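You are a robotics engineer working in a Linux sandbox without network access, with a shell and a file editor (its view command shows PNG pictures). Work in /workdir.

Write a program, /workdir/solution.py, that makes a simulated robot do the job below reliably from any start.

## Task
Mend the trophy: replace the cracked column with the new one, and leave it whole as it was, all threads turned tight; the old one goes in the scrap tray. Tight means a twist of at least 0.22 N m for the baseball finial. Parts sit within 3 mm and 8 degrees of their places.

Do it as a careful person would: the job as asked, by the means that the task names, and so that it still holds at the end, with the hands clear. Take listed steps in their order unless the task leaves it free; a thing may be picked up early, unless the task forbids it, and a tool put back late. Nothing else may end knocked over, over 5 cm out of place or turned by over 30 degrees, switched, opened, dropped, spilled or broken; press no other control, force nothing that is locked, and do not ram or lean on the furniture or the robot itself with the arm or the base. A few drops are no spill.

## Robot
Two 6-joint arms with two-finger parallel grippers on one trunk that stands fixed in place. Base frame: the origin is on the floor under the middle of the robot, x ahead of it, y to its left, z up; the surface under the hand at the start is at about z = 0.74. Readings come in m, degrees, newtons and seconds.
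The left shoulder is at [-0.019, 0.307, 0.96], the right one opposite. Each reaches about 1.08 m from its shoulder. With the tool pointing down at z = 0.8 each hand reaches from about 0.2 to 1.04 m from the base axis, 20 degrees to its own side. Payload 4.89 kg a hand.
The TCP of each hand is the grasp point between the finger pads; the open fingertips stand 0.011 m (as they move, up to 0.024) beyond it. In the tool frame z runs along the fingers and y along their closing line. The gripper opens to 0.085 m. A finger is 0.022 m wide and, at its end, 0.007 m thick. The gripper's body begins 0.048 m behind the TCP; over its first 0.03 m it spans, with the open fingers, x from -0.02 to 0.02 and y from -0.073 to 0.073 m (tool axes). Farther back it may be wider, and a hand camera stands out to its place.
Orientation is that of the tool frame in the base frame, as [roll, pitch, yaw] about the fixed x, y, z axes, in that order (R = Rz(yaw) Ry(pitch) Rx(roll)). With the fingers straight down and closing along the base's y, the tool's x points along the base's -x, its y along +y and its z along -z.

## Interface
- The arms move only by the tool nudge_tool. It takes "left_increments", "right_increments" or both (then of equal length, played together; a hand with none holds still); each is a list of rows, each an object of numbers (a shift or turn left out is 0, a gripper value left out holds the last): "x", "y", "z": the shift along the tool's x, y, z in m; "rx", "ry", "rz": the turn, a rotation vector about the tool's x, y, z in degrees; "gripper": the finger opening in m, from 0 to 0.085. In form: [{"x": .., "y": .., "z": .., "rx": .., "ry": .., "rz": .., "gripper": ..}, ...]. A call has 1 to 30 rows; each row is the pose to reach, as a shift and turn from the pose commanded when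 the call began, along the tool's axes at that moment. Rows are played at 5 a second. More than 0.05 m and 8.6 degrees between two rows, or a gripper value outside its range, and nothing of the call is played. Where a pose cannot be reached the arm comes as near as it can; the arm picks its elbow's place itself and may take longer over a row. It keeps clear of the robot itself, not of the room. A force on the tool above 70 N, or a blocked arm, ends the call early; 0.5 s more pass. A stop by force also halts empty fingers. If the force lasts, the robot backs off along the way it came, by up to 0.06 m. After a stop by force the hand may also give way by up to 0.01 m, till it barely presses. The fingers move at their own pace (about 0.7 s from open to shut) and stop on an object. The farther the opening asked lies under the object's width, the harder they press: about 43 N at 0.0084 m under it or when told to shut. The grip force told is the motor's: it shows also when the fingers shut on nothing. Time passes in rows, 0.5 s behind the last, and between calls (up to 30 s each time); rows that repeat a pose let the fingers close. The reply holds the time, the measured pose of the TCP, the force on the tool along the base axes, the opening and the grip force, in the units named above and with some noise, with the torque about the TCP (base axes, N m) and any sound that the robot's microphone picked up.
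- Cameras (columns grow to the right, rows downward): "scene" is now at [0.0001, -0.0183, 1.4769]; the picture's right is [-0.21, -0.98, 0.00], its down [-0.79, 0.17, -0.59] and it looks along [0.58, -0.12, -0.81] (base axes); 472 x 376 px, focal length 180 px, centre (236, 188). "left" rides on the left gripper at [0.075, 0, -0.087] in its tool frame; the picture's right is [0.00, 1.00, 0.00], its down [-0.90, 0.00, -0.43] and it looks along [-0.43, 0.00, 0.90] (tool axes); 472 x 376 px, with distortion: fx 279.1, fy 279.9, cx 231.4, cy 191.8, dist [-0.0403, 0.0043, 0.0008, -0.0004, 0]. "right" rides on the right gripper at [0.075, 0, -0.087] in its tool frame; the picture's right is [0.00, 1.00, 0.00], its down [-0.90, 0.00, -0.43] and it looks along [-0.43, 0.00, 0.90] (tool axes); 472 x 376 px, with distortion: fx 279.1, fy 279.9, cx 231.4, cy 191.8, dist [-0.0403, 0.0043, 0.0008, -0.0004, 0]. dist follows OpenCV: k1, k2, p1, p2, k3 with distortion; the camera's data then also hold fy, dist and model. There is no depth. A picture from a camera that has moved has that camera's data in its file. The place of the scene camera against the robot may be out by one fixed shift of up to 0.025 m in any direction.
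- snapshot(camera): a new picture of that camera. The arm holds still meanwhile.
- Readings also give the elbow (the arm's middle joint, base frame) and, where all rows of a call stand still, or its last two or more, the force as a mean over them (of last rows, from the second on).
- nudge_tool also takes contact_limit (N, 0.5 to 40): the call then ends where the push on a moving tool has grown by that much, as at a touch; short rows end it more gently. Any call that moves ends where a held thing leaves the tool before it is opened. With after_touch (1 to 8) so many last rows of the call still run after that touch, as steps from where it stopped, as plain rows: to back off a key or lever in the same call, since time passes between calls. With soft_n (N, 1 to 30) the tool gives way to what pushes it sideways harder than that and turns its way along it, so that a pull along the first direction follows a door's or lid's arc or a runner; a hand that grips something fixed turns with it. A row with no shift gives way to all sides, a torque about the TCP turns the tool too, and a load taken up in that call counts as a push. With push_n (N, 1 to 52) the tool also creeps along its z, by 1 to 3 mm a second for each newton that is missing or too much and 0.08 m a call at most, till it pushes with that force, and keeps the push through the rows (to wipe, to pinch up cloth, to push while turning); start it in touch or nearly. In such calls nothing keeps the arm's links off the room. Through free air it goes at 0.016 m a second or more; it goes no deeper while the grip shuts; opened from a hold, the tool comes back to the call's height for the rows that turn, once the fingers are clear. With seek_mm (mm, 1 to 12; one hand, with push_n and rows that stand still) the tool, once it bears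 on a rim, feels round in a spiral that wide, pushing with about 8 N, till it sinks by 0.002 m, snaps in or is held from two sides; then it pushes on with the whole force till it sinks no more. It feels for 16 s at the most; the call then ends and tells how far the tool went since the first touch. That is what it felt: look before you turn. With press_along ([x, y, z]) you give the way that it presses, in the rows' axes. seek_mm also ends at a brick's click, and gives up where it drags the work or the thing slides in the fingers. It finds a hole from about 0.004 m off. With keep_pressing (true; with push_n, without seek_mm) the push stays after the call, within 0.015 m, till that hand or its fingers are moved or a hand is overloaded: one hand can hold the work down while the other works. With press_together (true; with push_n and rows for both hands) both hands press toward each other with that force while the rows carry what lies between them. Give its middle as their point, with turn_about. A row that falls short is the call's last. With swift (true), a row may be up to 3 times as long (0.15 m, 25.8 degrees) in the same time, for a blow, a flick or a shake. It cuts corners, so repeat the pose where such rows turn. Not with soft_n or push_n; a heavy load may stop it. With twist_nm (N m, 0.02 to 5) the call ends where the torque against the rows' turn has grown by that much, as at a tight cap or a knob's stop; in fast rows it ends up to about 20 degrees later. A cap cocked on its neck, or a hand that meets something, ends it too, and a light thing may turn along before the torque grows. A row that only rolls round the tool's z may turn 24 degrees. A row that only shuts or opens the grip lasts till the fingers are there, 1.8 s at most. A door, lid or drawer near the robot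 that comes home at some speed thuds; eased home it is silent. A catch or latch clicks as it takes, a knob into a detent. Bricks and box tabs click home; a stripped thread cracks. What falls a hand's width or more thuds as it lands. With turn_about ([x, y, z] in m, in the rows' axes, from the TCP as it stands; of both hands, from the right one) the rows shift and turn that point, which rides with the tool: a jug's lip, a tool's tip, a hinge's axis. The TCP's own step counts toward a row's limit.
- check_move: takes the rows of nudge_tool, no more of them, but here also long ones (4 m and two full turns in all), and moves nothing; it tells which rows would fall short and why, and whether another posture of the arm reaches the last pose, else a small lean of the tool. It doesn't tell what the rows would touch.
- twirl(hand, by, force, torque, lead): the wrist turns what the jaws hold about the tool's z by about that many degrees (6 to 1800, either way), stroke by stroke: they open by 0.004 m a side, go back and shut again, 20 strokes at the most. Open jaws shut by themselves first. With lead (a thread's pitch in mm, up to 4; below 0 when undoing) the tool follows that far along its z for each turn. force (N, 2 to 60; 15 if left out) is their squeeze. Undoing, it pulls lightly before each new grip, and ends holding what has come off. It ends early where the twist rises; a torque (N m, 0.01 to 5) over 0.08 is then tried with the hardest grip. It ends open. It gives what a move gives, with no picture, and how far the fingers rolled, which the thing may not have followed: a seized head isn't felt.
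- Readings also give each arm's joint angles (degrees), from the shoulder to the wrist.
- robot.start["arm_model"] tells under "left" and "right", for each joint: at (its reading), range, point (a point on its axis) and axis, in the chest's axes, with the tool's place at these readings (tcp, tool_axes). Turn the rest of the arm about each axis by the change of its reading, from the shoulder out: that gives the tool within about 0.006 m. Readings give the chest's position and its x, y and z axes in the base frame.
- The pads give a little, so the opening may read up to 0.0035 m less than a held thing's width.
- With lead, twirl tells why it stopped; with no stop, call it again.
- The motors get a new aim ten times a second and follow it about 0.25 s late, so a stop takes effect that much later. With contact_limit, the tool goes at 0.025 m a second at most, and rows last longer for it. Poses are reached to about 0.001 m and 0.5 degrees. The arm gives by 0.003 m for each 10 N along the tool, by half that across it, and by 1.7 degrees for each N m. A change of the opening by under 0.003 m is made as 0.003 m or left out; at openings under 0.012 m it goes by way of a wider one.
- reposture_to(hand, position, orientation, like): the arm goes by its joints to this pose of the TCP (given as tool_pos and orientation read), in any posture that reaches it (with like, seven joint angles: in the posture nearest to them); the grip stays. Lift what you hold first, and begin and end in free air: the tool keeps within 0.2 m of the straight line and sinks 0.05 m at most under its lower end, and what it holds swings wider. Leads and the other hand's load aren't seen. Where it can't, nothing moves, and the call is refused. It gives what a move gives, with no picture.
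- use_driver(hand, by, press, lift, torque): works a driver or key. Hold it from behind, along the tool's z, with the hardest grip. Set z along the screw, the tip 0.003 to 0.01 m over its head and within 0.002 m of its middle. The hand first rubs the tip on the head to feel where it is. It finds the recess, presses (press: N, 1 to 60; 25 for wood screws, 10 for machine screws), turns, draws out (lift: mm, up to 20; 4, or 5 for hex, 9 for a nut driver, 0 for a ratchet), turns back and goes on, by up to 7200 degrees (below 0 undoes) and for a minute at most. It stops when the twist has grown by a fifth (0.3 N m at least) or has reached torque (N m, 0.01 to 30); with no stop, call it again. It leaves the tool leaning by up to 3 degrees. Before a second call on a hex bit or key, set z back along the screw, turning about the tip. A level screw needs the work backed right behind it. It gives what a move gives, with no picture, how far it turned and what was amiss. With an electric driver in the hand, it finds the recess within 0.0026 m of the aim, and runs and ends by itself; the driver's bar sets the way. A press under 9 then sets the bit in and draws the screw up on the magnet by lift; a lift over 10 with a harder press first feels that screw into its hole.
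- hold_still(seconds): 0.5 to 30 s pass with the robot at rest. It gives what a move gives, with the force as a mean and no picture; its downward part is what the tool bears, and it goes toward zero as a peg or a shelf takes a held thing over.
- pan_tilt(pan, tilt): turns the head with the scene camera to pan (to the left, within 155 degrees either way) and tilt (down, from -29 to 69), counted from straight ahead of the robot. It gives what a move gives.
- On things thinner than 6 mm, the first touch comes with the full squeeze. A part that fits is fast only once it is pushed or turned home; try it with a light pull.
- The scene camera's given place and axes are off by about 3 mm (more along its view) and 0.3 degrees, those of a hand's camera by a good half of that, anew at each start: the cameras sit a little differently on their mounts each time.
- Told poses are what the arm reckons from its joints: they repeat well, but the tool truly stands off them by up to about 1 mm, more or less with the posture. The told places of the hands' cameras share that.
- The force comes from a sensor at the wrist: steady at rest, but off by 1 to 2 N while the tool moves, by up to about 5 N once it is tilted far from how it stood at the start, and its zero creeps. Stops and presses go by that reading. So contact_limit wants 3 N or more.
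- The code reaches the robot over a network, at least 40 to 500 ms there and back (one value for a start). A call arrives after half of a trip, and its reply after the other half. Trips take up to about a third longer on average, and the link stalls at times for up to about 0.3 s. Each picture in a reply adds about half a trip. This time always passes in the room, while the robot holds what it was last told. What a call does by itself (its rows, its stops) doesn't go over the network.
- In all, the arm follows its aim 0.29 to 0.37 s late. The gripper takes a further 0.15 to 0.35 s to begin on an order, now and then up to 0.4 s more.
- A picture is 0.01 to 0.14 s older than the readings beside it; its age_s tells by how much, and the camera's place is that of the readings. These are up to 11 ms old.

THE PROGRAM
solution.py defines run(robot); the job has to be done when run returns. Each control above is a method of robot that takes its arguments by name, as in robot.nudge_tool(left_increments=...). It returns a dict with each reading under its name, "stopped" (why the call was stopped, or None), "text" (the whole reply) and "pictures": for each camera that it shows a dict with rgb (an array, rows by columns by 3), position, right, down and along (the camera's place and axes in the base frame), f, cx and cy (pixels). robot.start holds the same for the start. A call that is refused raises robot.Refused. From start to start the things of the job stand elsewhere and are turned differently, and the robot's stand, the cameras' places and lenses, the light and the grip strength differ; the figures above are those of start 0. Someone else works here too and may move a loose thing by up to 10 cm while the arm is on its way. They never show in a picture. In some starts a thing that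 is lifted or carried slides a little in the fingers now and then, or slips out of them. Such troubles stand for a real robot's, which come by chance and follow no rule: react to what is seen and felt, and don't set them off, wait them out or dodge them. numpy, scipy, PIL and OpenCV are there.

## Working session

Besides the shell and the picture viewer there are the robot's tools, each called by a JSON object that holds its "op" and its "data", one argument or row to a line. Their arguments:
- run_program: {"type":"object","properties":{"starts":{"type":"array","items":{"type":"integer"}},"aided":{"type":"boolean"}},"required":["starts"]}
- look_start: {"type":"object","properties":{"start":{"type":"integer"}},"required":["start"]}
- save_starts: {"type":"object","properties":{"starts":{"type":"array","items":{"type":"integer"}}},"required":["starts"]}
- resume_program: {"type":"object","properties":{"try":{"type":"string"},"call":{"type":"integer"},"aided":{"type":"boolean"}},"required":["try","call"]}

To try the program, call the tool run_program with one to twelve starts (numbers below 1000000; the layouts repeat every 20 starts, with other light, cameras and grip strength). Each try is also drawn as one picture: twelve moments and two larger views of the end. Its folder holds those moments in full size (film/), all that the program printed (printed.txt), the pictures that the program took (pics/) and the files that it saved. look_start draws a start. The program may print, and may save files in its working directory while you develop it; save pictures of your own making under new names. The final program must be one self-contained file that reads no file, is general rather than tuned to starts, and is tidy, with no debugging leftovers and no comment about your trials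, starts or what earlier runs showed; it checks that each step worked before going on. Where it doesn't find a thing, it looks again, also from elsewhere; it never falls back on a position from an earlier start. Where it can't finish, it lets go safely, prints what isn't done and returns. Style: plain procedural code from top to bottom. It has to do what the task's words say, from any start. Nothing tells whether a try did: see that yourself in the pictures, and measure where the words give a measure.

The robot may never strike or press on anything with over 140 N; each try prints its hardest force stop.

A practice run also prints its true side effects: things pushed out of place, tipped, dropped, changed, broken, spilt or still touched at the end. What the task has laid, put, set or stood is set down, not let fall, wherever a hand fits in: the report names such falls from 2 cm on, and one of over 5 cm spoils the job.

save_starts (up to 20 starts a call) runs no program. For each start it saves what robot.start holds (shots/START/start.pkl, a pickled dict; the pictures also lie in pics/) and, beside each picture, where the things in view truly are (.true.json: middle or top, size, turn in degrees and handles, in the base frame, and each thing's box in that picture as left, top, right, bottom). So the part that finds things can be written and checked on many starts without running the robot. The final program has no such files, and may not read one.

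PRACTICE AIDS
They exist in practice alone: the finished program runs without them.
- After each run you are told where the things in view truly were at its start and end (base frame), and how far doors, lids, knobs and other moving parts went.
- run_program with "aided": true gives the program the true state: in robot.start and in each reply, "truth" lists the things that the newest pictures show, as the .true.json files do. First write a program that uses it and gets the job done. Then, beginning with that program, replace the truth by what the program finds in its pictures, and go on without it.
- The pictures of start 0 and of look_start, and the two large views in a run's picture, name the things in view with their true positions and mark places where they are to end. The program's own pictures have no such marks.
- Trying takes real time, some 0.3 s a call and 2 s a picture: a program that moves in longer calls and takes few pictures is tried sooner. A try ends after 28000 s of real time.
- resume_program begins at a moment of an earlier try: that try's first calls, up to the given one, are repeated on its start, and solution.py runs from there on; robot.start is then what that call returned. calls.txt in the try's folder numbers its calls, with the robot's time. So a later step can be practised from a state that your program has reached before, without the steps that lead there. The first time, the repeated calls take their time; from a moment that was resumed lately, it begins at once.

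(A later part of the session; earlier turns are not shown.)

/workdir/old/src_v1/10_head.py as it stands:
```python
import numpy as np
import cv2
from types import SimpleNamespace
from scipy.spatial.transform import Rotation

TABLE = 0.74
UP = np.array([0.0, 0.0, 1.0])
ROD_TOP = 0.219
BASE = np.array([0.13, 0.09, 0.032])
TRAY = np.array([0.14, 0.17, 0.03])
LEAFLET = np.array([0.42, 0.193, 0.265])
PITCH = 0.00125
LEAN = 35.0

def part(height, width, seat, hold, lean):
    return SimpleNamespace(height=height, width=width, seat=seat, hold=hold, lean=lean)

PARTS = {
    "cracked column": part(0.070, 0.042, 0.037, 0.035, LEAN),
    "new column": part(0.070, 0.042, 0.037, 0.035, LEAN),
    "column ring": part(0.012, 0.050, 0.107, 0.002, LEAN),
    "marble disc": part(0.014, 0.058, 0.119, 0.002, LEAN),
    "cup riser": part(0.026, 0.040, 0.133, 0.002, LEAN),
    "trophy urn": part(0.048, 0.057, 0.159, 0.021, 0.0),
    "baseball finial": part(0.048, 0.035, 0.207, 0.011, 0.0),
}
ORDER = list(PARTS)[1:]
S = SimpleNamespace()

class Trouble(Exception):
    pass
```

```bash
cd /workdir; ls; cat b.sh; wc -l src/*; cat src/10_head.py src/20_kin.py src/30_move.py
```

```text
__pycache__
b.sh
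ba.pkl
ba.py
build.sh
data.py
explore1.py
explore2.py
explore3.py
explore4.py
explore5.py
gs.py
kin0.py
lg.sh
lib0.py
mk.sh
mock.py
mont.py
my
old
pics
runs
shapes0.py
shots
solution.py
src
start0
t1.py
t10.py
t11.py
t12.py
t13.py
t14.py
t2.py
t3.py
t4.py
t5.py
t6.py
t6r.py
t7.py
t8.py
t8r.sh
t9.py
t_kin.py
t_scene.py
tq.py
tr.sh
vis0.py
vlib.py
x6.py
x7.py
#!/bin/bash
cd /workdir && ./build.sh src/10_head.py src/20_kin.py src/30_move.py src/40_see.py src/45_fit.py src/50_find.py src/55_grip.py src/60_job.py src/90_dev.py "$@"
  138 src/10_head.py
  126 src/20_kin.py
  168 src/30_move.py
  163 src/40_see.py
  172 src/45_fit.py
  167 src/50_find.py
  125 src/55_grip.py
  527 src/60_job.py
   36 src/90_dev.py
 1622 total
"""Mends the trophy: takes it apart down to the cracked column, scraps that, and builds it up on the new one."""
from itertools import chain, product
from types import SimpleNamespace

import cv2
import numpy as np
from scipy.spatial.transform import Rotation

TABLE = 0.74
UP = np.array([0.0, 0.0, 1.0])
ROD_TOP = 0.219
PITCH, THREAD = 0.00125, 0.008
BASE = np.array([0.13, 0.09, 0.032])
TRAY = np.array([0.14, 0.17, 0.03])
TRAY_FLOOR = 0.004
LEAFLET = np.array([0.42, 0.193, 0.265])
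LEANS = (-65.0, 45.0)  # how far the hand can lean near the table
APPROACH = 0.08
UNFIT = 1e5  # the cost of a pose that cannot be used

OLD, NEW, RING, DISC, RISER, URN, FINIAL = (
    "cracked column", "new column", "column ring", "marble disc", "cup riser", "urn", "finial")

# What is known of the robot and the table as the job goes on.
S = SimpleNamespace()


class Trouble(Exception):
    """A step did not work."""


# ---------------------------------------------------------------- the parts

def wrap(angle, period=360.0):
    return (angle + period / 2) % period - period / 2


def flat(heading):
    a = np.radians(heading)
    return np.stack([np.cos(a), np.sin(a), 0 * a], -1)


def unit(v):
    return v / np.maximum(np.linalg.norm(v, axis=-1, keepdims=True), 1e-9)


def turned(yaw):
    return np.column_stack([flat(yaw), flat(yaw + 90), UP])


def bearing(v):
    return np.degrees(np.arctan2(v[..., 1], v[..., 0]))


def circle(radius, height, count=10):
    return radius * flat(np.arange(count) * 360.0 / count) + height * UP


def rectangle(length, width, height, count=5):
    t = np.linspace(-1, 1, count)
    sides = [(t, 0 * t + s) for s in (-1, 1)] + [(0 * t + s, t) for s in (-1, 1)]
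    return np.vstack([np.stack([u * length / 2, v * width / 2, 0 * t + height], -1) for u, v in sides])


def lathe(colour, outline, seat=0, waist=0, hold=0, lean=0.0):
    """A round solid from its outline (radius, height), going up from the foot; lengths are given in mm.
    seat is the height of its foot in the trophy, waist the height at which it is widest. In the usual
    grip the fingers lean by lean and their lowest corner is at the height hold."""
    outline = np.array(outline, float) / 1000
    outline = np.vstack([[0, outline[0, 1]], outline, [0, outline[-1, 1]]])
    step = np.diff(outline, axis=0)
    normal = unit(step[:, ::-1] * [1, -1])
    bend = np.degrees(np.arccos(np.clip((normal[1:] * normal[:-1]).sum(1), -1, 1)))
    rings, walls = [], []
    for i, (radius, height) in enumerate(outline[1:-1]):
        count = max(int(radius / 0.0004), 16)
        drawn = not 0.5 < bend[i] < 40  # sharp corners show as lines, and so do bands on a straight wall
        rings += [(radius, height, *normal[i], *normal[i + 1], drawn, 360.0 * k / count) for k in range(count)]
    for start, along, out in zip(outline, step, normal):
        count = int(np.linalg.norm(along) / 0.0025 + 0.7) if abs(out[0]) > 0.05 else 0
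        walls += [(*(start + along * (k + 0.5) / count), *out, side) for k in range(count) for side in (-1, 1)]
    heights = np.linspace(outline[0, 1], outline[-1, 1], 100)
    radii = np.interp(np.clip(heights, heights[0] + 1e-6, heights[-1] - 1e-6), outline[:, 1], outline[:, 0])
    return SimpleNamespace(
        colour=colour, outline=outline, rings=np.array(rings).T, walls=np.array(walls).T, heights=heights,
        radii=radii, height=heights[-1], width=2 * radii.max(), two_faced=np.abs(radii - radii[::-1]).max() < 0.001,
        seat=seat / 1000, waist=waist / 1000, hold=hold / 1000, lean=lean)


COLUMN = lathe("blue", [(6.4, 0), (20, 0), (20.9, 1), (20.9, 3.9), (20.9, 8.1), (20.9, 61.9), (20.9, 66.1),
                        (20.9, 69), (20, 70), (6.4, 70)], seat=37, waist=35, hold=35, lean=35.0)
BALL = [(17.6 * np.sin(a), 30.7 - 17.6 * np.cos(a)) for a in np.radians(np.linspace(28, 172, 12))]
SHAPES = {
    OLD: COLUMN,
    NEW: COLUMN,
    RING: lathe("gold", [(6.4, 0), (22, 0), (24.65, 2), (24.65, 10), (22, 12), (6.4, 12)],
                seat=107, waist=6, hold=2, lean=35.0),
    DISC: lathe("white", [(6.4, 0), (27.3, 0), (28.9, 1.5), (28.9, 12.5), (27.3, 14), (6.4, 14)],
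                seat=119, waist=7, hold=2, lean=35.0),
    RISER: lathe("gold", [(6.4, 0), (19.8, 0), (19.8, 9), (10.8, 14), (10.8, 22.5), (14.9, 24), (14.9, 26), (6.4, 26)],
                 seat=133, waist=6, hold=2, lean=35.0),
    URN: lathe("gold", [(6.4, 0), (15, 0), (14.5, 2), (12, 5.5), (18.5, 11), (24.7, 21), (28.3, 38), (20, 43.6),
                        (12, 47.2), (9, 48), (6.4, 48)], seat=159, waist=36, hold=21),
    FINIAL: lathe("gold", [(3, 0), (12.9, 0), (12.9, 9), (8.2, 12.3)] + BALL, seat=207, waist=30.7, hold=11),
    "cup": lathe("gold", [(25.9, 32), (25.9, 34), (22.5, 37)]),
    "rod": lathe(None, [(2.9, 37), (2.9, 196), (2.9, 217.6), (1.9, 218.6)]),
}
# Points along the middle of the urn's two handles.
HANDLES = np.array([(side * r, 0, z) for side in (-1, 1) for r, z in
                    [(31, 34.5), (36, 35), (41, 33), (43, 29), (42.5, 24), (39, 19), (33, 15.5), (27, 14)]]) / 1000


def body(name, foot, axes=np.eye(3)):
    """A part somewhere: the middle of its underside, and its axes. The marble base has no round shape."""
    return SimpleNamespace(name=name, shape=SHAPES.get(name), foot=np.array(foot, float), axes=axes)


def middle(thing):
    return thing.foot + thing.axes[:, 2] * thing.shape.height / 2


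def tilt(thing):
    return np.degrees(np.arccos(np.clip(thing.axes[2, 2], -1, 1)))


def underside(thing):
    """The height of a part's lowest point."""
    radii, heights = thing.shape.outline.T
    return thing.foot[2] + (heights * thing.axes[2, 2] - radii * np.hypot(*thing.axes[:2, 2])).min()


def seat(name):
    return np.array([*S.trophy[:2], TABLE + SHAPES[name].seat + S.unscrewed * (name == FINIAL)])


def trophy_bodies():
    axes = turned(S.trophy[2])
    return [body("base", seat("rod"), axes)] + [body(name, seat(name), axes) for name in ["cup", "rod"] + S.stack]


# ---------------------------------------------------------------- the arm and the room it needs

FINGERS_DOWN = np.diag([-1.0, 1.0, -1.0])


def frame(pose):
    """Position and tool axes of a pose (x, y, z, heading, lean, bank). The fingers point down and lean
    toward the heading, with the camera behind them; bank tips their closing line out of the level."""
    pose = np.asarray(pose, float)
    angles = pose[..., [3, 5, 4]].reshape(-1, 3) * [1, 1, -1]
    axes = Rotation.from_euler("ZXY", angles, degrees=True).as_matrix() @ FINGERS_DOWN
    return pose[..., :3], axes.reshape(pose.shape[:-1] + (3, 3))


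def pose_of(position, axes):
    heading, bank, lean = Rotation.from_matrix(axes @ FINGERS_DOWN).as_euler("ZXY", degrees=True).T
    return np.concatenate([position, np.stack([heading, -lean, bank], -1)], -1)


def finger_reach(width):
    """How far the fingertips stand beyond the TCP at an opening."""
    return np.sqrt(0.0571 ** 2 - (width / 2 - 0.0049) ** 2) - 0.032


def measure_arm(start):
    model = start["arm_model"]["right"]
    p = np.array(model["point"]) + start["chest position"]
    tcp = np.array(model["tcp"]) + start["chest position"]
    n = np.array(model["axis"][1])
    return SimpleNamespace(
        base=p[0], upper=np.linalg.norm(np.cross(p[3] - p[1], n)), fore=np.linalg.norm(np.cross(p[4] - p[3], n)),
        side=(p[5] - p[0]) @ n, wrist=abs((p[6] - p[5]) @ model["axis"][5]), tool=abs((tcp - p[5]) @ model["axis"][6]))


def arm_at(poses):
    """For each pose: room left to the arm's own limits (m), the wrist's roll, and points of the arm."""
    arm = S.arm
    p, axes = frame(poses)
    hand = p - arm.tool * axes[..., 2]
    out = hand - arm.base
    radius = np.maximum(np.hypot(out[..., 0], out[..., 1]), arm.side + 1e-6)
    swing = bearing(out) - np.degrees(np.arcsin(arm.side / radius))
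    ahead, side = flat(swing), flat(swing + 90)
    link = unit(np.cross(axes[..., 2], side))
    roll = np.degrees(np.arctan2(-(link * axes[..., 1]).sum(-1), -(link * axes[..., 0]).sum(-1)))
    wrist = hand - arm.wrist * link - arm.side * side
    reach = np.linalg.norm(wrist - arm.base, axis=-1)
    forward = ((wrist - arm.base) * ahead).sum(-1)
    rise = np.arctan2(wrist[..., 2] - arm.base[2], forward)
    rise = rise + np.arccos(np.clip((arm.upper ** 2 + reach ** 2 - arm.fore ** 2) / (2 * arm.upper * reach), -1, 1))
    elbow = arm.base + arm.upper * (ahead * np.cos(rise)[..., None] + UP * np.sin(rise)[..., None])
    shoulder = arm.base + arm.side * side
    camera = p + axes @ np.array([0.08, 0.0, -0.1])
    room = np.min([reach - 0.195, arm.upper + arm.fore - 0.04 - reach, forward - 0.14,
                   np.linalg.norm(hand - shoulder, axis=-1) - 0.24,
                   np.linalg.norm(camera - shoulder, axis=-1) - 0.25], axis=0)
    points = np.stack([hand, hand - arm.wrist * link, wrist, wrist + 0.25 * (elbow - wrist)], -2)
    return room, -roll, points


def hand_spheres(opening):
    """Spheres (x, y, z, radius) in the tool frame that cover the gripper and its camera."""
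    tip, half = finger_reach(opening), opening / 2
    side = [(x, half + 0.0035, tip - back, 0.0055) for x in (-0.007, 0.007) for back in (0.004, 0.013)]
    side += [(0, half + 0.006, tip - 0.026, 0.013), (0, half + 0.010, tip - 0.050, 0.020),
             (0, half / 2 + 0.032, -0.070, 0.022)]
    behind = [(0, 0, -0.07, 0.028), (0, 0, -0.11, 0.04), (0, 0, -0.15, 0.045), (0, 0, -0.195, 0.05),
              (0.08, 0, -0.098, 0.028), (0.045, 0, -0.12, 0.025)]
    return np.array(side + [(x, -y, z, r) for x, y, z, r in side] + behind)


def load_spheres():
    """The same for the part in the hand."""
    thing = S.held
    points = [circle(radius, height, 8) for radius in (0.004, thing.shape.width / 2 - 0.005)
              for height in (0.006, thing.shape.height - 0.006)]
    points = thing.foot + np.vstack(points + [HANDLES] * (thing.name == URN)) @ thing.axes.T
    return np.column_stack([points, np.full(len(points), 0.006)])


def solid_distance(*gaps):
    """Distance to a solid, from the distances beyond its faces."""
    gaps = np.array(gaps)
    return np.linalg.norm(np.maximum(gaps, 0), axis=0) + np.minimum(gaps.max(0), 0)


def box_gaps(points, place, size):
    """Distances beyond the sides and the top of a box that stands on the table at (x, y, yaw)."""
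    local = (points - [place[0], place[1], TABLE]) @ turned(place[2])
    return np.abs(local[..., 0]) - size[0] / 2, np.abs(local[..., 1]) - size[1] / 2, local[..., 2] - size[2]


def body_distance(points, thing):
    if thing.shape is None:
        return solid_distance(*box_gaps(points, S.trophy, BASE))
    local = (points - thing.foot) @ thing.axes
    radius = HANDLES[:, 0].max() + 0.003 if thing.name == URN else thing.shape.width / 2
    return solid_distance(np.hypot(local[..., 0], local[..., 1]) - radius,
                          np.abs(local[..., 2] - thing.shape.height / 2) - thing.shape.height / 2)


def distance(points, ignore=()):
    """Distance from points to the nearest of the table and the things known on it."""
    things = list(S.loose.values()) + ([] if S.trophy is None or "trophy" in ignore else trophy_bodies())
    gaps = [body_distance(points, thing) for thing in things if thing.name not in ignore]
    gaps.append(points[..., 2] - TABLE + ("table" in ignore))
    if S.leaflet is not None:
        back = flat(S.leaflet[2] + 90)
        foot = np.append(S.leaflet[:2], TABLE) - LEAFLET[1] / 2 * back
        gaps.append(np.maximum(solid_distance(*box_gaps(points, S.leaflet, LEAFLET)),
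                               (points - foot) @ unit(UP - 1.9 * back)))
    if S.tray is not None and "tray" not in ignore:
        along, across, above = box_gaps(points, S.tray, TRAY)
        gaps.append(solid_distance(np.abs(np.maximum(along, across) + 0.004) - 0.004, above))
    return np.min(gaps, axis=0)


def clearance(poses, opening, ignore=(), loaded=False):
    """For each pose: the least gap between the arm, with its load, and the things around it."""
    p, axes = frame(poses)
    spheres = np.vstack([hand_spheres(opening)] + ([load_spheres()] if loaded else []))
    points = p[..., None, :] + np.einsum("...ij,kj->...ki", axes, spheres[:, :3])
    gap = (distance(points, ignore) - spheres[:, 3]).min(-1)
    return np.minimum(gap, (distance(arm_at(poses)[2]) - 0.068).min(-1))


# ---------------------------------------------------------------- moving

def told_pose(hand="right"):
    turn = Rotation.from_euler("xyz", S.reply[hand + "_orientation"], degrees=True)
    return np.array(S.reply[hand + "_tool_pos"], float), turn.as_matrix()


def wrist_roll():
    return S.reply["right_joint angles"][6]


def row(shift=(0, 0, 0), turn=(0, 0, 0), opening=None):
    values = dict(zip(("x", "y", "z", "rx", "ry", "rz"), map(float, [*shift, *turn])))
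    if opening is not None:
        values["gripper"] = float(opening)
    return values


def play(rows, **options):
    """Plays rows with the right hand, keeps track of its commanded pose and notices a part that has
    slipped out. Gives the stop, if any."""
    position, axes = S.aim
    try:
        S.reply = S.robot.nudge_tool(right_increments=rows, **options)
    except S.robot.Refused as refusal:
        raise Trouble(f"a move was refused ({refusal})")
    shift = axes @ [rows[-1][k] for k in ("x", "y", "z")]
    turn = Rotation.from_rotvec([rows[-1][k] for k in ("rx", "ry", "rz")], degrees=True)
    told, told_axes = told_pose()
    if not S.reply["stopped"]:
        S.aim = position + shift, axes @ turn.as_matrix()
    elif turn.magnitude() < 1e-3 and np.linalg.norm(np.cross(told - position, unit(shift))) < 0.002:
        S.aim = position + unit(shift) * ((told - position) @ unit(shift)), axes
    else:
        S.aim = told, told_axes
    LOG_PLAY(rows, options)
    if S.held and S.reply["right_gripper_width"] < S.grip_width - 0.007:
        name, S.held = S.held.name, None
        raise Trouble(f"the {name} slipped out of the fingers")
    return S.reply["stopped"]


def follow(poses, opening=None, **options):
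    """Goes through poses, one a row."""
    for first in range(0, len(poses), 30):
        position, axes = S.aim
        rows = [row(axes.T @ (p - position), Rotation.from_matrix(axes.T @ a).as_rotvec(degrees=True), opening)
                for p, a in zip(*frame(poses[first:first + 30]))]
        if play(rows, **options):
            return S.reply["stopped"]
    return None


def shift_by(shift, step=0.02, **options):
    """A straight move along the base's axes."""
    local = S.aim[1].T @ shift
    count = int(np.clip(np.ceil(np.linalg.norm(local) / step), 1, 30))
    return play([row(local * (i + 1) / count) for i in range(count)], **options)


def feel(shift, limit, slack=0.001):
    """A straight move that ends where the hand meets something. Gives the length of the way left."""
    way, goal, left = unit(shift), told_pose()[0] + shift, np.linalg.norm(shift)
    for _ in range(8):
        stopped = shift_by(left * way, 0.004, contact_limit=limit)
        before, left = left, (goal - told_pose()[0]) @ way
        if not stopped or left < slack or left > before - 0.001:
            break
    return left


def roll_by(angle, sink=0.0, step=23.5, **options):
    count = int(np.ceil(abs(angle) / step))
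    return play([row((0, 0, sink * (i + 1) / count), (0, 0, angle * (i + 1) / count)) for i in range(count)], **options)


def trim(position):
    """Takes out what the arm missed of a position."""
    miss = position - told_pose()[0]
    if np.linalg.norm(miss) > 0.0005:
        shift_by(miss, 0.01)


def close_to(width):
    """Shuts the fingers on something of a known width; tells whether it is there."""
    play([row(opening=width - 0.012)] * 2)
    S.grip_width = S.reply["right_gripper_width"]
    return abs(S.grip_width - width + 0.002) < 0.005


def open_to(opening):
    S.held = None
    play([row(opening=opening)])


def leg(a, b):
    """Poses from a to b, in steps that fit a row. A load is carried slowly."""
    level, upright = (0.015, 0.03) if S.held else (0.045, 0.045)
    count = np.ceil(max(np.linalg.norm((b - a)[:3] / [level, level, upright]),
                        np.linalg.norm((b - a)[3:]) * (1 + max(abs(a[5]), abs(b[5])) / 100) / 8, 1e-6))
    return a + np.outer(np.arange(1, count + 1) / count, b - a)


def route(goal, opening):
    """The best clear way to a pose: the quickest, and with a load also the lowest."""
    here, goal, loaded = pose_of(*S.aim), np.array(goal, float), bool(S.held)
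    rolls, swings = arm_at(np.array([here, goal]))[1], bearing(np.array([here, goal])[:, :3] - S.arm.base)
    turn = swings[1] - swings[0] - rolls[1] + rolls[0]
    goal[3] = here[3] + turn + wrap(goal[3] - here[3] - turn)  # the way round that the wrist allows
    aside = flat(bearing(goal - here) + 90)
    outward = flat(bearing((here + goal)[:3] / 2 - S.arm.base))
    paths = [leg(here, goal)]
    for rise, share, bulge in product((0, 0.04, 0.08, 0.14, 0.2, 0.26, 0.34, 0.42), (0, 0.25, 0.5, 0.75, 1),
                                      (0 * aside, 0.11 * aside, -0.11 * aside, 0.17 * outward)):
        first, second = np.maximum([here[2], goal[2]], min(here[2], goal[2]) + rise)
        between = here + share * (goal - here) + np.r_[bulge, 0, 0, 0]
        corners = [here] + [np.r_[p[:2], z, p[3:]] for p, z in
                            ((here, first), (between, first), (between, second), (goal, second), (goal, goal[2]))]
        legs = [leg(a, b) for a, b in zip(corners, corners[1:]) if np.abs(b - a).max() > 1e-6] or paths[:1]
        if max(first, second) < 1.32:
            paths.append(np.vstack([np.vstack([poses, poses[-1:]]) for poses in legs])[:-1])
    paths.sort(key=lambda path: (1 + 20 * loaded * (path[:, 2] - TABLE)).sum())
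    ends = clearance(np.array([here, goal]), opening, loaded=loaded) - 0.002
    best, least = None, np.inf
    for path in paths:
        room, roll, _ = arm_at(path)
        gone, left = [np.linalg.norm(path[:, :3] - end[:3], axis=1) for end in (here, goal)]
        wanted = np.minimum(0.03, np.minimum(ends[0] + 0.2 * gone, ends[1] + 0.2 * left))
        lack = max((wanted - clearance(path, opening, loaded=loaded)).max(), -0.012 - room.min(), 0)
        lack += (np.abs(np.diff(roll)) > 90).any()
        if lack < least - 0.002:
            best, least = path, lack
        if least < 0.002:
            break
    LOG("route", len(best), least)
    return best


def travel(goal, opening=None):
    """Goes to a pose through free air."""
    if follow(route(goal, max(opening or 0, S.reply["right_gripper_width"])), opening):
        raise Trouble(f"the arm was stopped on its way ({S.reply['stopped']})")
    told, told_axes = told_pose()
    drift = Rotation.from_matrix(S.aim[1].T @ told_axes).as_rotvec()
    S.aim = S.aim[0] + 0.4 * (told - S.aim[0]), S.aim[1] @ Rotation.from_rotvec(0.4 * drift).as_matrix()


def shifted(poses, shift):
    return np.concatenate([poses[..., :3] + shift, poses[..., 3:]], -1)


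def upright_pose(position, roll):
    """The pose with the fingers straight down and the wrist at a given roll."""
    return np.r_[position, arm_at(np.r_[position, 0, 0, 0])[1] - roll, 0, 0]


def choose(poses, ways, opening, ignore=(), cost=0.0):
    """Which of some poses is the best to reach, each coming from a step along its way, and at what cost."""
    paths = np.array([shifted(poses, share * ways) for share in np.linspace(0, 1, 4)])
    room, roll, _ = arm_at(paths)
    room, roll = room.min(0), roll[0]
    gap = clearance(paths, opening, ("table", *ignore)).min(0)
    cost = (cost + 3000 * np.maximum(0.04 - gap, 0) + 30000 * np.maximum(0.01 - gap, 0)
            + 1000 * np.maximum(0.03 - room, 0) + 1e5 * np.maximum(-room, 0) + 0.1 * np.abs(roll)
            + 0.1 * np.abs(roll - wrist_roll()) + UNFIT * ((gap < 0.0005) | (room < -0.01) | (np.abs(roll) > 168)))
    return cost.argmin(), cost.min()
```

```bash
cd /workdir; cat src/40_see.py src/45_fit.py
```

```text
# ---------------------------------------------------------------- pictures

def project(view, points):
    """Pixels at which points of the base frame show."""
    local = (points - view.position) @ view.axes
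    xy = local[..., :2] / np.maximum(local[..., 2:], 1e-3)
    x, y = xy[..., 0], xy[..., 1]
    k1, k2, p1, p2, k3 = view.dist
    r2 = np.minimum(x * x + y * y, 3.0)
    gain = 1 + r2 * (k1 + r2 * (k2 + r2 * k3))
    bent = [x * gain + 2 * p1 * x * y + p2 * (r2 + 2 * x * x), y * gain + p1 * (r2 + 2 * y * y) + 2 * p2 * x * y]
    return np.stack(bent, -1) * view.focal + view.centre


def sample(image, pixels):
    shape = pixels.shape[:-1]
    count = int(np.prod(shape))
    at = np.zeros((-(-count // 512) * 512, 2), np.float32)
    at[:count] = np.clip(pixels.reshape(-1, 2), -9, 9999)
    values = cv2.remap(image, at.reshape(-1, 512, 2), None, cv2.INTER_LINEAR)
    return values.reshape((-1,) + image.shape[2:])[:count].reshape(shape + image.shape[2:])


def ramp(values, low, high):
    return np.clip((values - low) / (high - low), 0, 1).astype(np.float32)


def table_grid(step, xs=(0.15, 1.05), ys=(-0.95, 0.65)):
    x, y = np.meshgrid(np.arange(*xs, step), np.arange(*ys, step), indexing="ij")
    return np.stack([x, y, np.full_like(x, TABLE)], -1)


def remount(view, change):
    view.position = view.position + view.axes @ change[:3]
    view.axes = view.axes @ Rotation.from_rotvec(change[3:]).as_matrix()


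def camera_of(picture):
    axes = np.array([picture["right"], picture["down"], picture["along"]], float).T
    return np.array(picture["position"], float), axes


def make_view(picture, camera):
    """A picture with its camera, and with maps of the colours as judged against the table's colour."""
    position, axes = camera_of(picture)
    view = SimpleNamespace(
        position=position, axes=axes, focal=np.array([picture["f"], picture.get("fy", picture["f"])]),
        centre=np.array([picture["cx"], picture["cy"]]), dist=np.array(picture.get("dist", np.zeros(5)), float),
        size=np.array(picture["rgb"].shape[1::-1]), tool=None)
    if camera == "right":
        tool_axes = axes @ S.camera[1].T
        view.tool, view.opening = (position - tool_axes @ S.camera[0], tool_axes), S.reply["right_gripper_width"]
        remount(view, S.mounting)
    blurred = cv2.GaussianBlur(picture["rgb"].astype(np.float32), (0, 0), 0.8)
    r, g, b = np.moveaxis(blurred, -1, 0)
    view.smooth = np.dstack([blurred.mean(-1), 0.8 * (r - b), r - g])
    r, g, b = np.moveaxis(np.log(blurred + 8), -1, 0)
    tones = np.dstack([r - b, r - g, (r + g + b) / 3])
    if camera not in S.table_tone:
        top = table_grid(0.015, (0.3, 0.8), (-0.65, 0.4)) if S.free is None else S.free
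        seen = sample(tones, project(view, top)).reshape(-1, 3)
        seen = seen[seen[:, 2] > 0] if seen.any() else tones.reshape(-1, 3)
        S.table_tone[camera] = np.median(seen[seen[:, 2] > np.percentile(seen[:, 2], 80) - 0.5], axis=0)
    warm, rosy, light = np.moveaxis(tones - S.table_tone[camera], -1, 0)
    red = ramp(rosy - 0.5 * warm, 0.15, 0.35) * ramp(warm, 0.3, 0.6)
    view.maps = {
        "red": red,
        "gold": ramp(warm, 0.2, 0.5) * (1 - red),
        "blue": ramp(-warm, 0.35, 0.7),
        "white": ramp(-warm, 0.03, 0.15) * ramp(warm, -0.55, -0.35) * ramp(light, -0.8, -0.5),
        "table": ramp(-np.abs(warm), -0.16, -0.10) * ramp(-np.abs(rosy), -0.10, -0.06) * ramp(light, -0.7, -0.5)}
    return view


def look(camera="right"):
    reply = S.robot.snapshot(camera=camera)
    LOG_LOOK(camera, reply)
    return make_view(reply["pictures"][camera], camera)


def match(view, template, xs, ys, yaws):
    """The place (x, y, yaw) where a template of coloured points fits best, and how well."""
    x, y = np.meshgrid(xs, ys, indexing="ij")
    origins = np.stack([x, y, np.full_like(x, TABLE)], -1).reshape(-1, 1, 3)
    best = None, -np.inf
    for yaw in yaws:
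        score = sum(weight * sample(view.maps[colour], project(view, origins + points @ turned(yaw).T)).mean(-1)
                    for colour, weight, points in template)
        if score.max() > best[1]:
            best = np.append(origins[score.argmax(), 0, :2], yaw), score.max()
    return best


def match_near(view, template, place, radius, turn):
    steps = np.linspace(-1, 1, 9)
    return match(view, template, place[0] + radius * steps, place[1] + radius * steps,
                 place[2] + turn * steps if turn else place[2:])


def find_leaflet(view):
    def rim(margin):
        low = [(u, margin) for u in np.linspace(-0.19, 0.19, 11)]
        sides = [(s * (LEAFLET[0] / 2 - margin), v) for s in (-1, 1) for v in np.linspace(0.02, 0.12, 4)]
        u, v = np.array(low + sides).T
        return np.stack([u, -LEAFLET[1] / 2 + 0.59 * v, 0.81 * v], -1)
    def template(margin):
        return [("white", 1, rim(margin)), ("table", 0.5, rim(-margin)), ("white", -0.5, rim(-margin))]
    place, _ = match(view, template(0.025), np.arange(0.45, 1.05, 0.02), np.arange(-0.7, 0.5, 0.025),
                     np.arange(-135, -44, 9))
    place, _ = match_near(view, template(0.012), place, 0.03, 9)
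    place, score = match_near(view, template(0.006), place, 0.012, 4)
    return place if score > 0.6 else None


def find_tray(view):
    def template(margin):
        inner, outer = [rectangle(*(TRAY[:2] + 2 * m), 0.02) for m in (-margin, margin)]
        return [("red", 1, inner), ("red", -1, outer)]
    grid = table_grid(0.02)
    redness = cv2.blur(sample(view.maps["red"], project(view, grid + 0.02 * UP)), (6, 6))
    middle = grid.reshape(-1, 3)[redness.argmax()]
    place, _ = match_near(view, template(0.02), [middle[0], middle[1], 0.0], 0.04, 80)
    place, _ = match_near(view, template(0.01), place, 0.016, 16)
    place, score = match_near(view, template(0.006), place, 0.006, 6)
    return place if score > 0.5 else None


def find_trophy(view):
    upper = np.vstack([circle(0.012, h, 4) for h in (0.18, 0.195, 0.215, 0.238)])
    slab = np.vstack([circle(0.035, BASE[2], 6), circle(0.045, BASE[2], 6)])
    template = [("gold", 1, upper), ("white", 0.7, slab), ("blue", 0.3, circle(0.01, 0.07, 4)),
                ("gold", -0.5, circle(0.06, 0.235, 8))]
    place, _ = match(view, template, np.arange(0.25, 0.9, 0.012), np.arange(-0.7, 0.5, 0.012), [0.0])
    def outline(margin):
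        inner, outer = [rectangle(*(BASE[:2] + 2 * m), 0.025, 7) for m in (-margin, margin)]
        return template + [("white", 1.5, inner), ("white", -1.5, outer)]
    place, _ = match_near(view, outline(0.012), place, 0.016, 80)
    place, _ = match_near(view, outline(0.008), place, 0.008, 16)
    return place if match_near(view, template, place, 0.0, 0)[1] > 0.9 else None


def find_table(view):
    """Notes the table's top, and its bare points near the work with their distance from its edge."""
    grid = table_grid(0.01)
    bare = (sample(view.maps["table"], project(view, grid)) > 0.5).astype(np.uint8)
    bare = cv2.morphologyEx(bare, cv2.MORPH_OPEN, np.ones((5, 5), np.uint8))
    count, labels, stats, _ = cv2.connectedComponentsWithStats(bare, connectivity=4)
    if count < 2:
        return False
    bare = (labels == 1 + stats[1:, cv2.CC_STAT_AREA].argmax()).astype(np.uint8)
    top = cv2.fillConvexPoly(np.zeros_like(bare), cv2.convexHull(cv2.findNonZero(bare)), 1)
    ends = [S.leaflet + side * LEAFLET[0] / 2 * flat(S.leaflet[2]) for side in (-1, 1) if S.leaflet is not None]
    known = np.array([S.trophy, S.tray] + ends)
    x, y = grid[..., 0], grid[..., 1]
    free = (cv2.distanceTransform(bare, cv2.DIST_L2, 3) > 6) & (x < known[:, 0].max() + 0.05)
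    free &= (y > min(known[:, 1].min() - 0.1, S.trophy[1] - 0.22)) & (y < known[:, 1].max() + 0.05)
    free[1::2] = free[:, 1::2] = False
    if free.sum() < 60:
        return False
    S.top, S.free, S.inland = grid[top > 0], grid[free], 0.01 * cv2.distanceTransform(top, cv2.DIST_L2, 3)[free]
    return True


# ---------------------------------------------------------------- fitting the parts' shapes to pictures

def lathe_lines(shape, eye):
    """Points on the outline and creases of a round solid seen from a point of its own frame:
    places, tangents, outward directions and whether they are on the outline."""
    far = np.hypot(eye[0], eye[1])
    r, z, nr1, nz1, nr2, nz2, drawn, angle = shape.rings
    toward = far * np.cos(np.radians(angle - bearing(eye))) - r
    faces1, faces2 = nr1 * toward + nz1 * (eye[2] - z) > 0, nr2 * toward + nz2 * (eye[2] - z) > 0
    keep = (faces1 != faces2) | (faces1 & (drawn > 0))
    out = flat(angle)
    rings = [r[:, None] * out + z[:, None] * UP, flat(angle + 90),
             (nr1 + nr2)[:, None] * out + (nz1 + nz2)[:, None] * UP, (faces1 != faces2) & (r > 0.007)]
    r, z, nr, nz, side = shape.walls
    cosine = (r - nz * (eye[2] - z) / nr) / max(far, 1e-6)
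    out = flat(bearing(eye) + side * np.degrees(np.arccos(np.clip(cosine, -1, 1))))
    walls = [r[:, None] * out + z[:, None] * UP, nr[:, None] * UP - nz[:, None] * out,
             nr[:, None] * out + nz[:, None] * UP, r > 0]
    return [np.concatenate([a[keep], b[np.abs(cosine) < 1]]) for a, b in zip(rings, walls)]


def base_lines(eye):
    """The same for the marble base: the edges of its top."""
    points = rectangle(*BASE, 22)
    out = np.repeat([[0, -1, 0], [0, 1, 0], [-1, 0, 0], [1, 0, 0]], 22, axis=0).astype(float)
    return points, np.cross(UP, out), out + UP, ((eye - points) * out).sum(1) < 0


def covered(points, eye, bodies):
    """Which points lie behind one of the bodies."""
    ray = unit(eye - points)
    hidden = np.zeros(len(points), bool)
    for thing in bodies:
        shape = thing.shape
        heights, radius = ([0, BASE[2]], 0.08) if shape is None else (shape.heights, shape.width / 2)
        size = np.hypot(radius, np.ptp(heights) / 2)
        start, way = (points - thing.foot) @ thing.axes, ray @ thing.axes
        centre = np.mean(heights) * UP - start
        nearest = (centre * way).sum(1)
        near = (centre ** 2).sum(1) - nearest ** 2 < size ** 2
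        along = nearest[near, None] + np.linspace(-size, size, 36)
        x, y, z = np.moveaxis(start[near, None] + along[..., None] * way[near, None], -1, 0)
        if shape is None:
            depth = np.minimum(BASE[0] / 2 - np.abs(x), BASE[1] / 2 - np.abs(y))
        else:
            depth = np.interp(z, heights, shape.radii) - np.hypot(x, y)
        hidden[near] |= ((depth > 0.0005) & (z > heights[0]) & (z < heights[-1]) & (along > 0.001)).any(1)
    return hidden


def shown(view, points, bodies):
    """Which points are in the picture and hidden neither by bodies nor by the fingers."""
    seen = (np.abs(project(view, points) / view.size - 0.5) < 0.49).all(-1)
    seen &= (points - view.position) @ view.axes[:, 2] > 0.03
    if view.tool is not None:
        eye, local = [(p - view.tool[0]) @ view.tool[1] for p in (view.position, points)]
        tip = finger_reach(view.opening)
        for x in (0.011, 0.0, -0.011):
            share = (x - eye[0]) / np.minimum(local[:, 0] - eye[0], -1e-6)
            cross = eye + share[:, None] * (local - eye)
            inward = np.abs(cross[:, 1]) - view.opening / 2
            seen &= ~((share < 1) & (cross[:, 2] < tip + 0.001) & (inward > 0.0005)
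                      & (inward < 0.009 + 0.6 * (tip - cross[:, 2])))
    seen[seen] = ~covered(points[seen], view.position, bodies)
    return seen


def lines(view, bodies, others):
    """The bodies' lines that a picture should show: places, one pixel's step across them,
    and for each point of an outline the body's number (else -1)."""
    found = []
    for number, thing in enumerate(bodies):
        eye = (view.position - thing.foot) @ thing.axes
        points, tangents, outward, outline = base_lines(eye) if thing.shape is None else lathe_lines(thing.shape, eye)
        across = unit(np.cross(tangents, points - eye))
        across *= np.sign((across * outward).sum(1, keepdims=True) + 1e-12)
        found.append(np.column_stack([thing.foot + points @ thing.axes.T, across @ thing.axes.T,
                                      np.where(outline, number, -1)]))
    found = np.vstack(found)
    found = found[shown(view, found[:, :3], [*bodies, *others])]
    scale = (found[:, :3] - view.position) @ view.axes[:, 2] / view.focal[0]
    return found[:, :3], found[:, 3:6] * scale[:, None], found[:, 6].astype(int)


def edges(view, points, across, reach):
    """For each point: how far (px) across its line the strongest edge lies, and its strength (0 to 1)."""
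    steps = np.arange(-reach - 0.75, reach + 0.76, 0.25)
    colours = sample(view.smooth, project(view, points[:, None] + steps[:, None] * across[:, None]))
    slope = np.linalg.norm(colours[:, 4:] - colours[:, :-4], axis=-1)
    peaks = np.where((slope[:, 1:-1] >= slope[:, 2:]) & (slope[:, 1:-1] > slope[:, :-2]), slope[:, 1:-1], 0)
    steps = steps[3:-3]
    best = (peaks * (1 - 0.6 * (steps / reach) ** 2)).argmax(1)
    rows = np.arange(len(points))
    before, peak, after = slope[rows, best], peaks[rows, best], slope[rows, best + 2]
    fine = np.clip(0.125 * (after - before) / np.maximum(2 * peak - before - after, 1e-6), -0.15, 0.15)
    return steps[best] + fine, ramp(peak / (colours[rows, best + 3, 0] + 30), 0.012, 0.05)


def move_bodies(bodies, shift, turn=(0, 0, 0), pivot=0.0):
    matrix = Rotation.from_rotvec(turn).as_matrix()
    return [body(thing.name, pivot + matrix @ (thing.foot - pivot) + shift, matrix @ thing.axes) for thing in bodies]


def agreement(view, bodies, others, shifts=np.zeros((1, 3)), blur=0.0):
    """For each shift of the bodies: the contrast across their lines, how much of their own colour
    lies just inside their outline, and how much just outside (each 0 to 1)."""
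    points, across, owner = lines(view, bodies, others)
    pick = slice(None, None, len(points) // 200 + 1)
    points, across, owner = points[pick], across[pick], owner[pick]
    colours = np.array([thing.shape.colour if thing.shape else "white" for thing in bodies] + [None])[owner]
    if len(points) < 40 or not colours.any():
        return np.zeros((3, len(shifts)))
    across = across * max(2.0, blur / np.linalg.norm(across, axis=1).mean())
    inner, outer = [project(view, shifts[:, None] + points + side * across) for side in (-1, 1)]
    first, second = sample(view.smooth, inner), sample(view.smooth, outer)
    contrast = ramp(np.linalg.norm(first - second, axis=-1) / (first[..., 0] + 30), 0.02, 0.2)
    within, beyond = [np.hstack([sample(view.maps[c], side[:, colours == c]) for c in set(colours) - {None}])
                      for side in (inner, outer)]
    return np.array([contrast.mean(1), within.mean(1), beyond.mean(1)])


def slide(views, bodies, others, radius, plane=np.eye(3)[:2]):
    """The bodies, shifted within a plane to where they agree best with the pictures, and how well."""
    count = 2 * int(min(radius / 0.0015, 10)) + 1
    shifts = np.array(list(product(np.linspace(-radius, radius, count), repeat=2))) @ plane
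    scores = np.mean([[1, 1, -1] @ agreement(view, bodies, others, shifts, 1.3 * radius / count) for view in views], 0)
    best = (scores - 0.05 * (shifts ** 2).sum(1) / radius ** 2).argmax()
    return move_bodies(bodies, shifts[best]), scores[best]


def fit(views, bodies, others, play, axes=np.eye(3), camera_play=np.zeros(6)):
    """Moves bodies as one until their lines lie on the edges in the pictures. play tells how freely they may
    shift along and turn about the axes. With camera_play the hand camera's mounting is corrected too.
    Gives the bodies and the share of their lines that was found."""
    stiffness = (np.r_[play, camera_play] + 1e-7) ** -2
    pivot = np.mean([thing.foot if thing.shape is None else middle(thing) for thing in bodies], axis=0)
    total, share = np.zeros(12), 0.0
    for reach in (12, 10, 8, 6, 5) * bool(np.any(camera_play)) + (4, 3, 2.5, 2, 1.5, 1.5):
        normal, pull, hits = np.diag(stiffness), -total * stiffness, []
        for view in views:
            points, across, _ = lines(view, bodies, others)
            if len(points) < 40:
                continue
            miss, strength = edges(view, points, across, reach)
            rate = across / (across ** 2).sum(1, keepdims=True)
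            jacobian = np.column_stack([rate @ axes, np.cross(points - pivot, rate) @ axes, -rate @ view.axes,
                                        -np.cross(points - view.position, rate) @ view.axes])
            weight = strength * np.maximum(1 - (miss / (reach + 0.2)) ** 2, 0) ** 2
            normal += jacobian.T @ (jacobian * weight[:, None])
            pull += jacobian.T @ (miss * weight)
            hits.append(strength * (np.abs(miss) < 1.0))
        if not hits:
            return bodies, 0.0
        step = np.linalg.solve(normal, pull)
        total, share = total + step, np.concatenate(hits).mean()
        bodies, pivot = move_bodies(bodies, axes @ step[:3], axes @ step[3:6], pivot), pivot + axes @ step[:3]
        if np.any(camera_play):
            S.mounting = S.mounting + step[6:]
            for view in views:
                remount(view, step[6:])
    return bodies, share


def best_fit(views, bodies, others, play, axes, *rounds):
    """Like fit, but begun from many places: each round lists (shift, turn) from the best fit so far."""
    best = bodies, 0.0
    for jumps in rounds:
        starts = [move_bodies(best[0], shift, turn, middle(best[0][-1])) for shift, turn in jumps]
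        best = max([best] + [fit(views, start, others, play, axes) for start in starts], key=lambda result: result[1])
    return best
```

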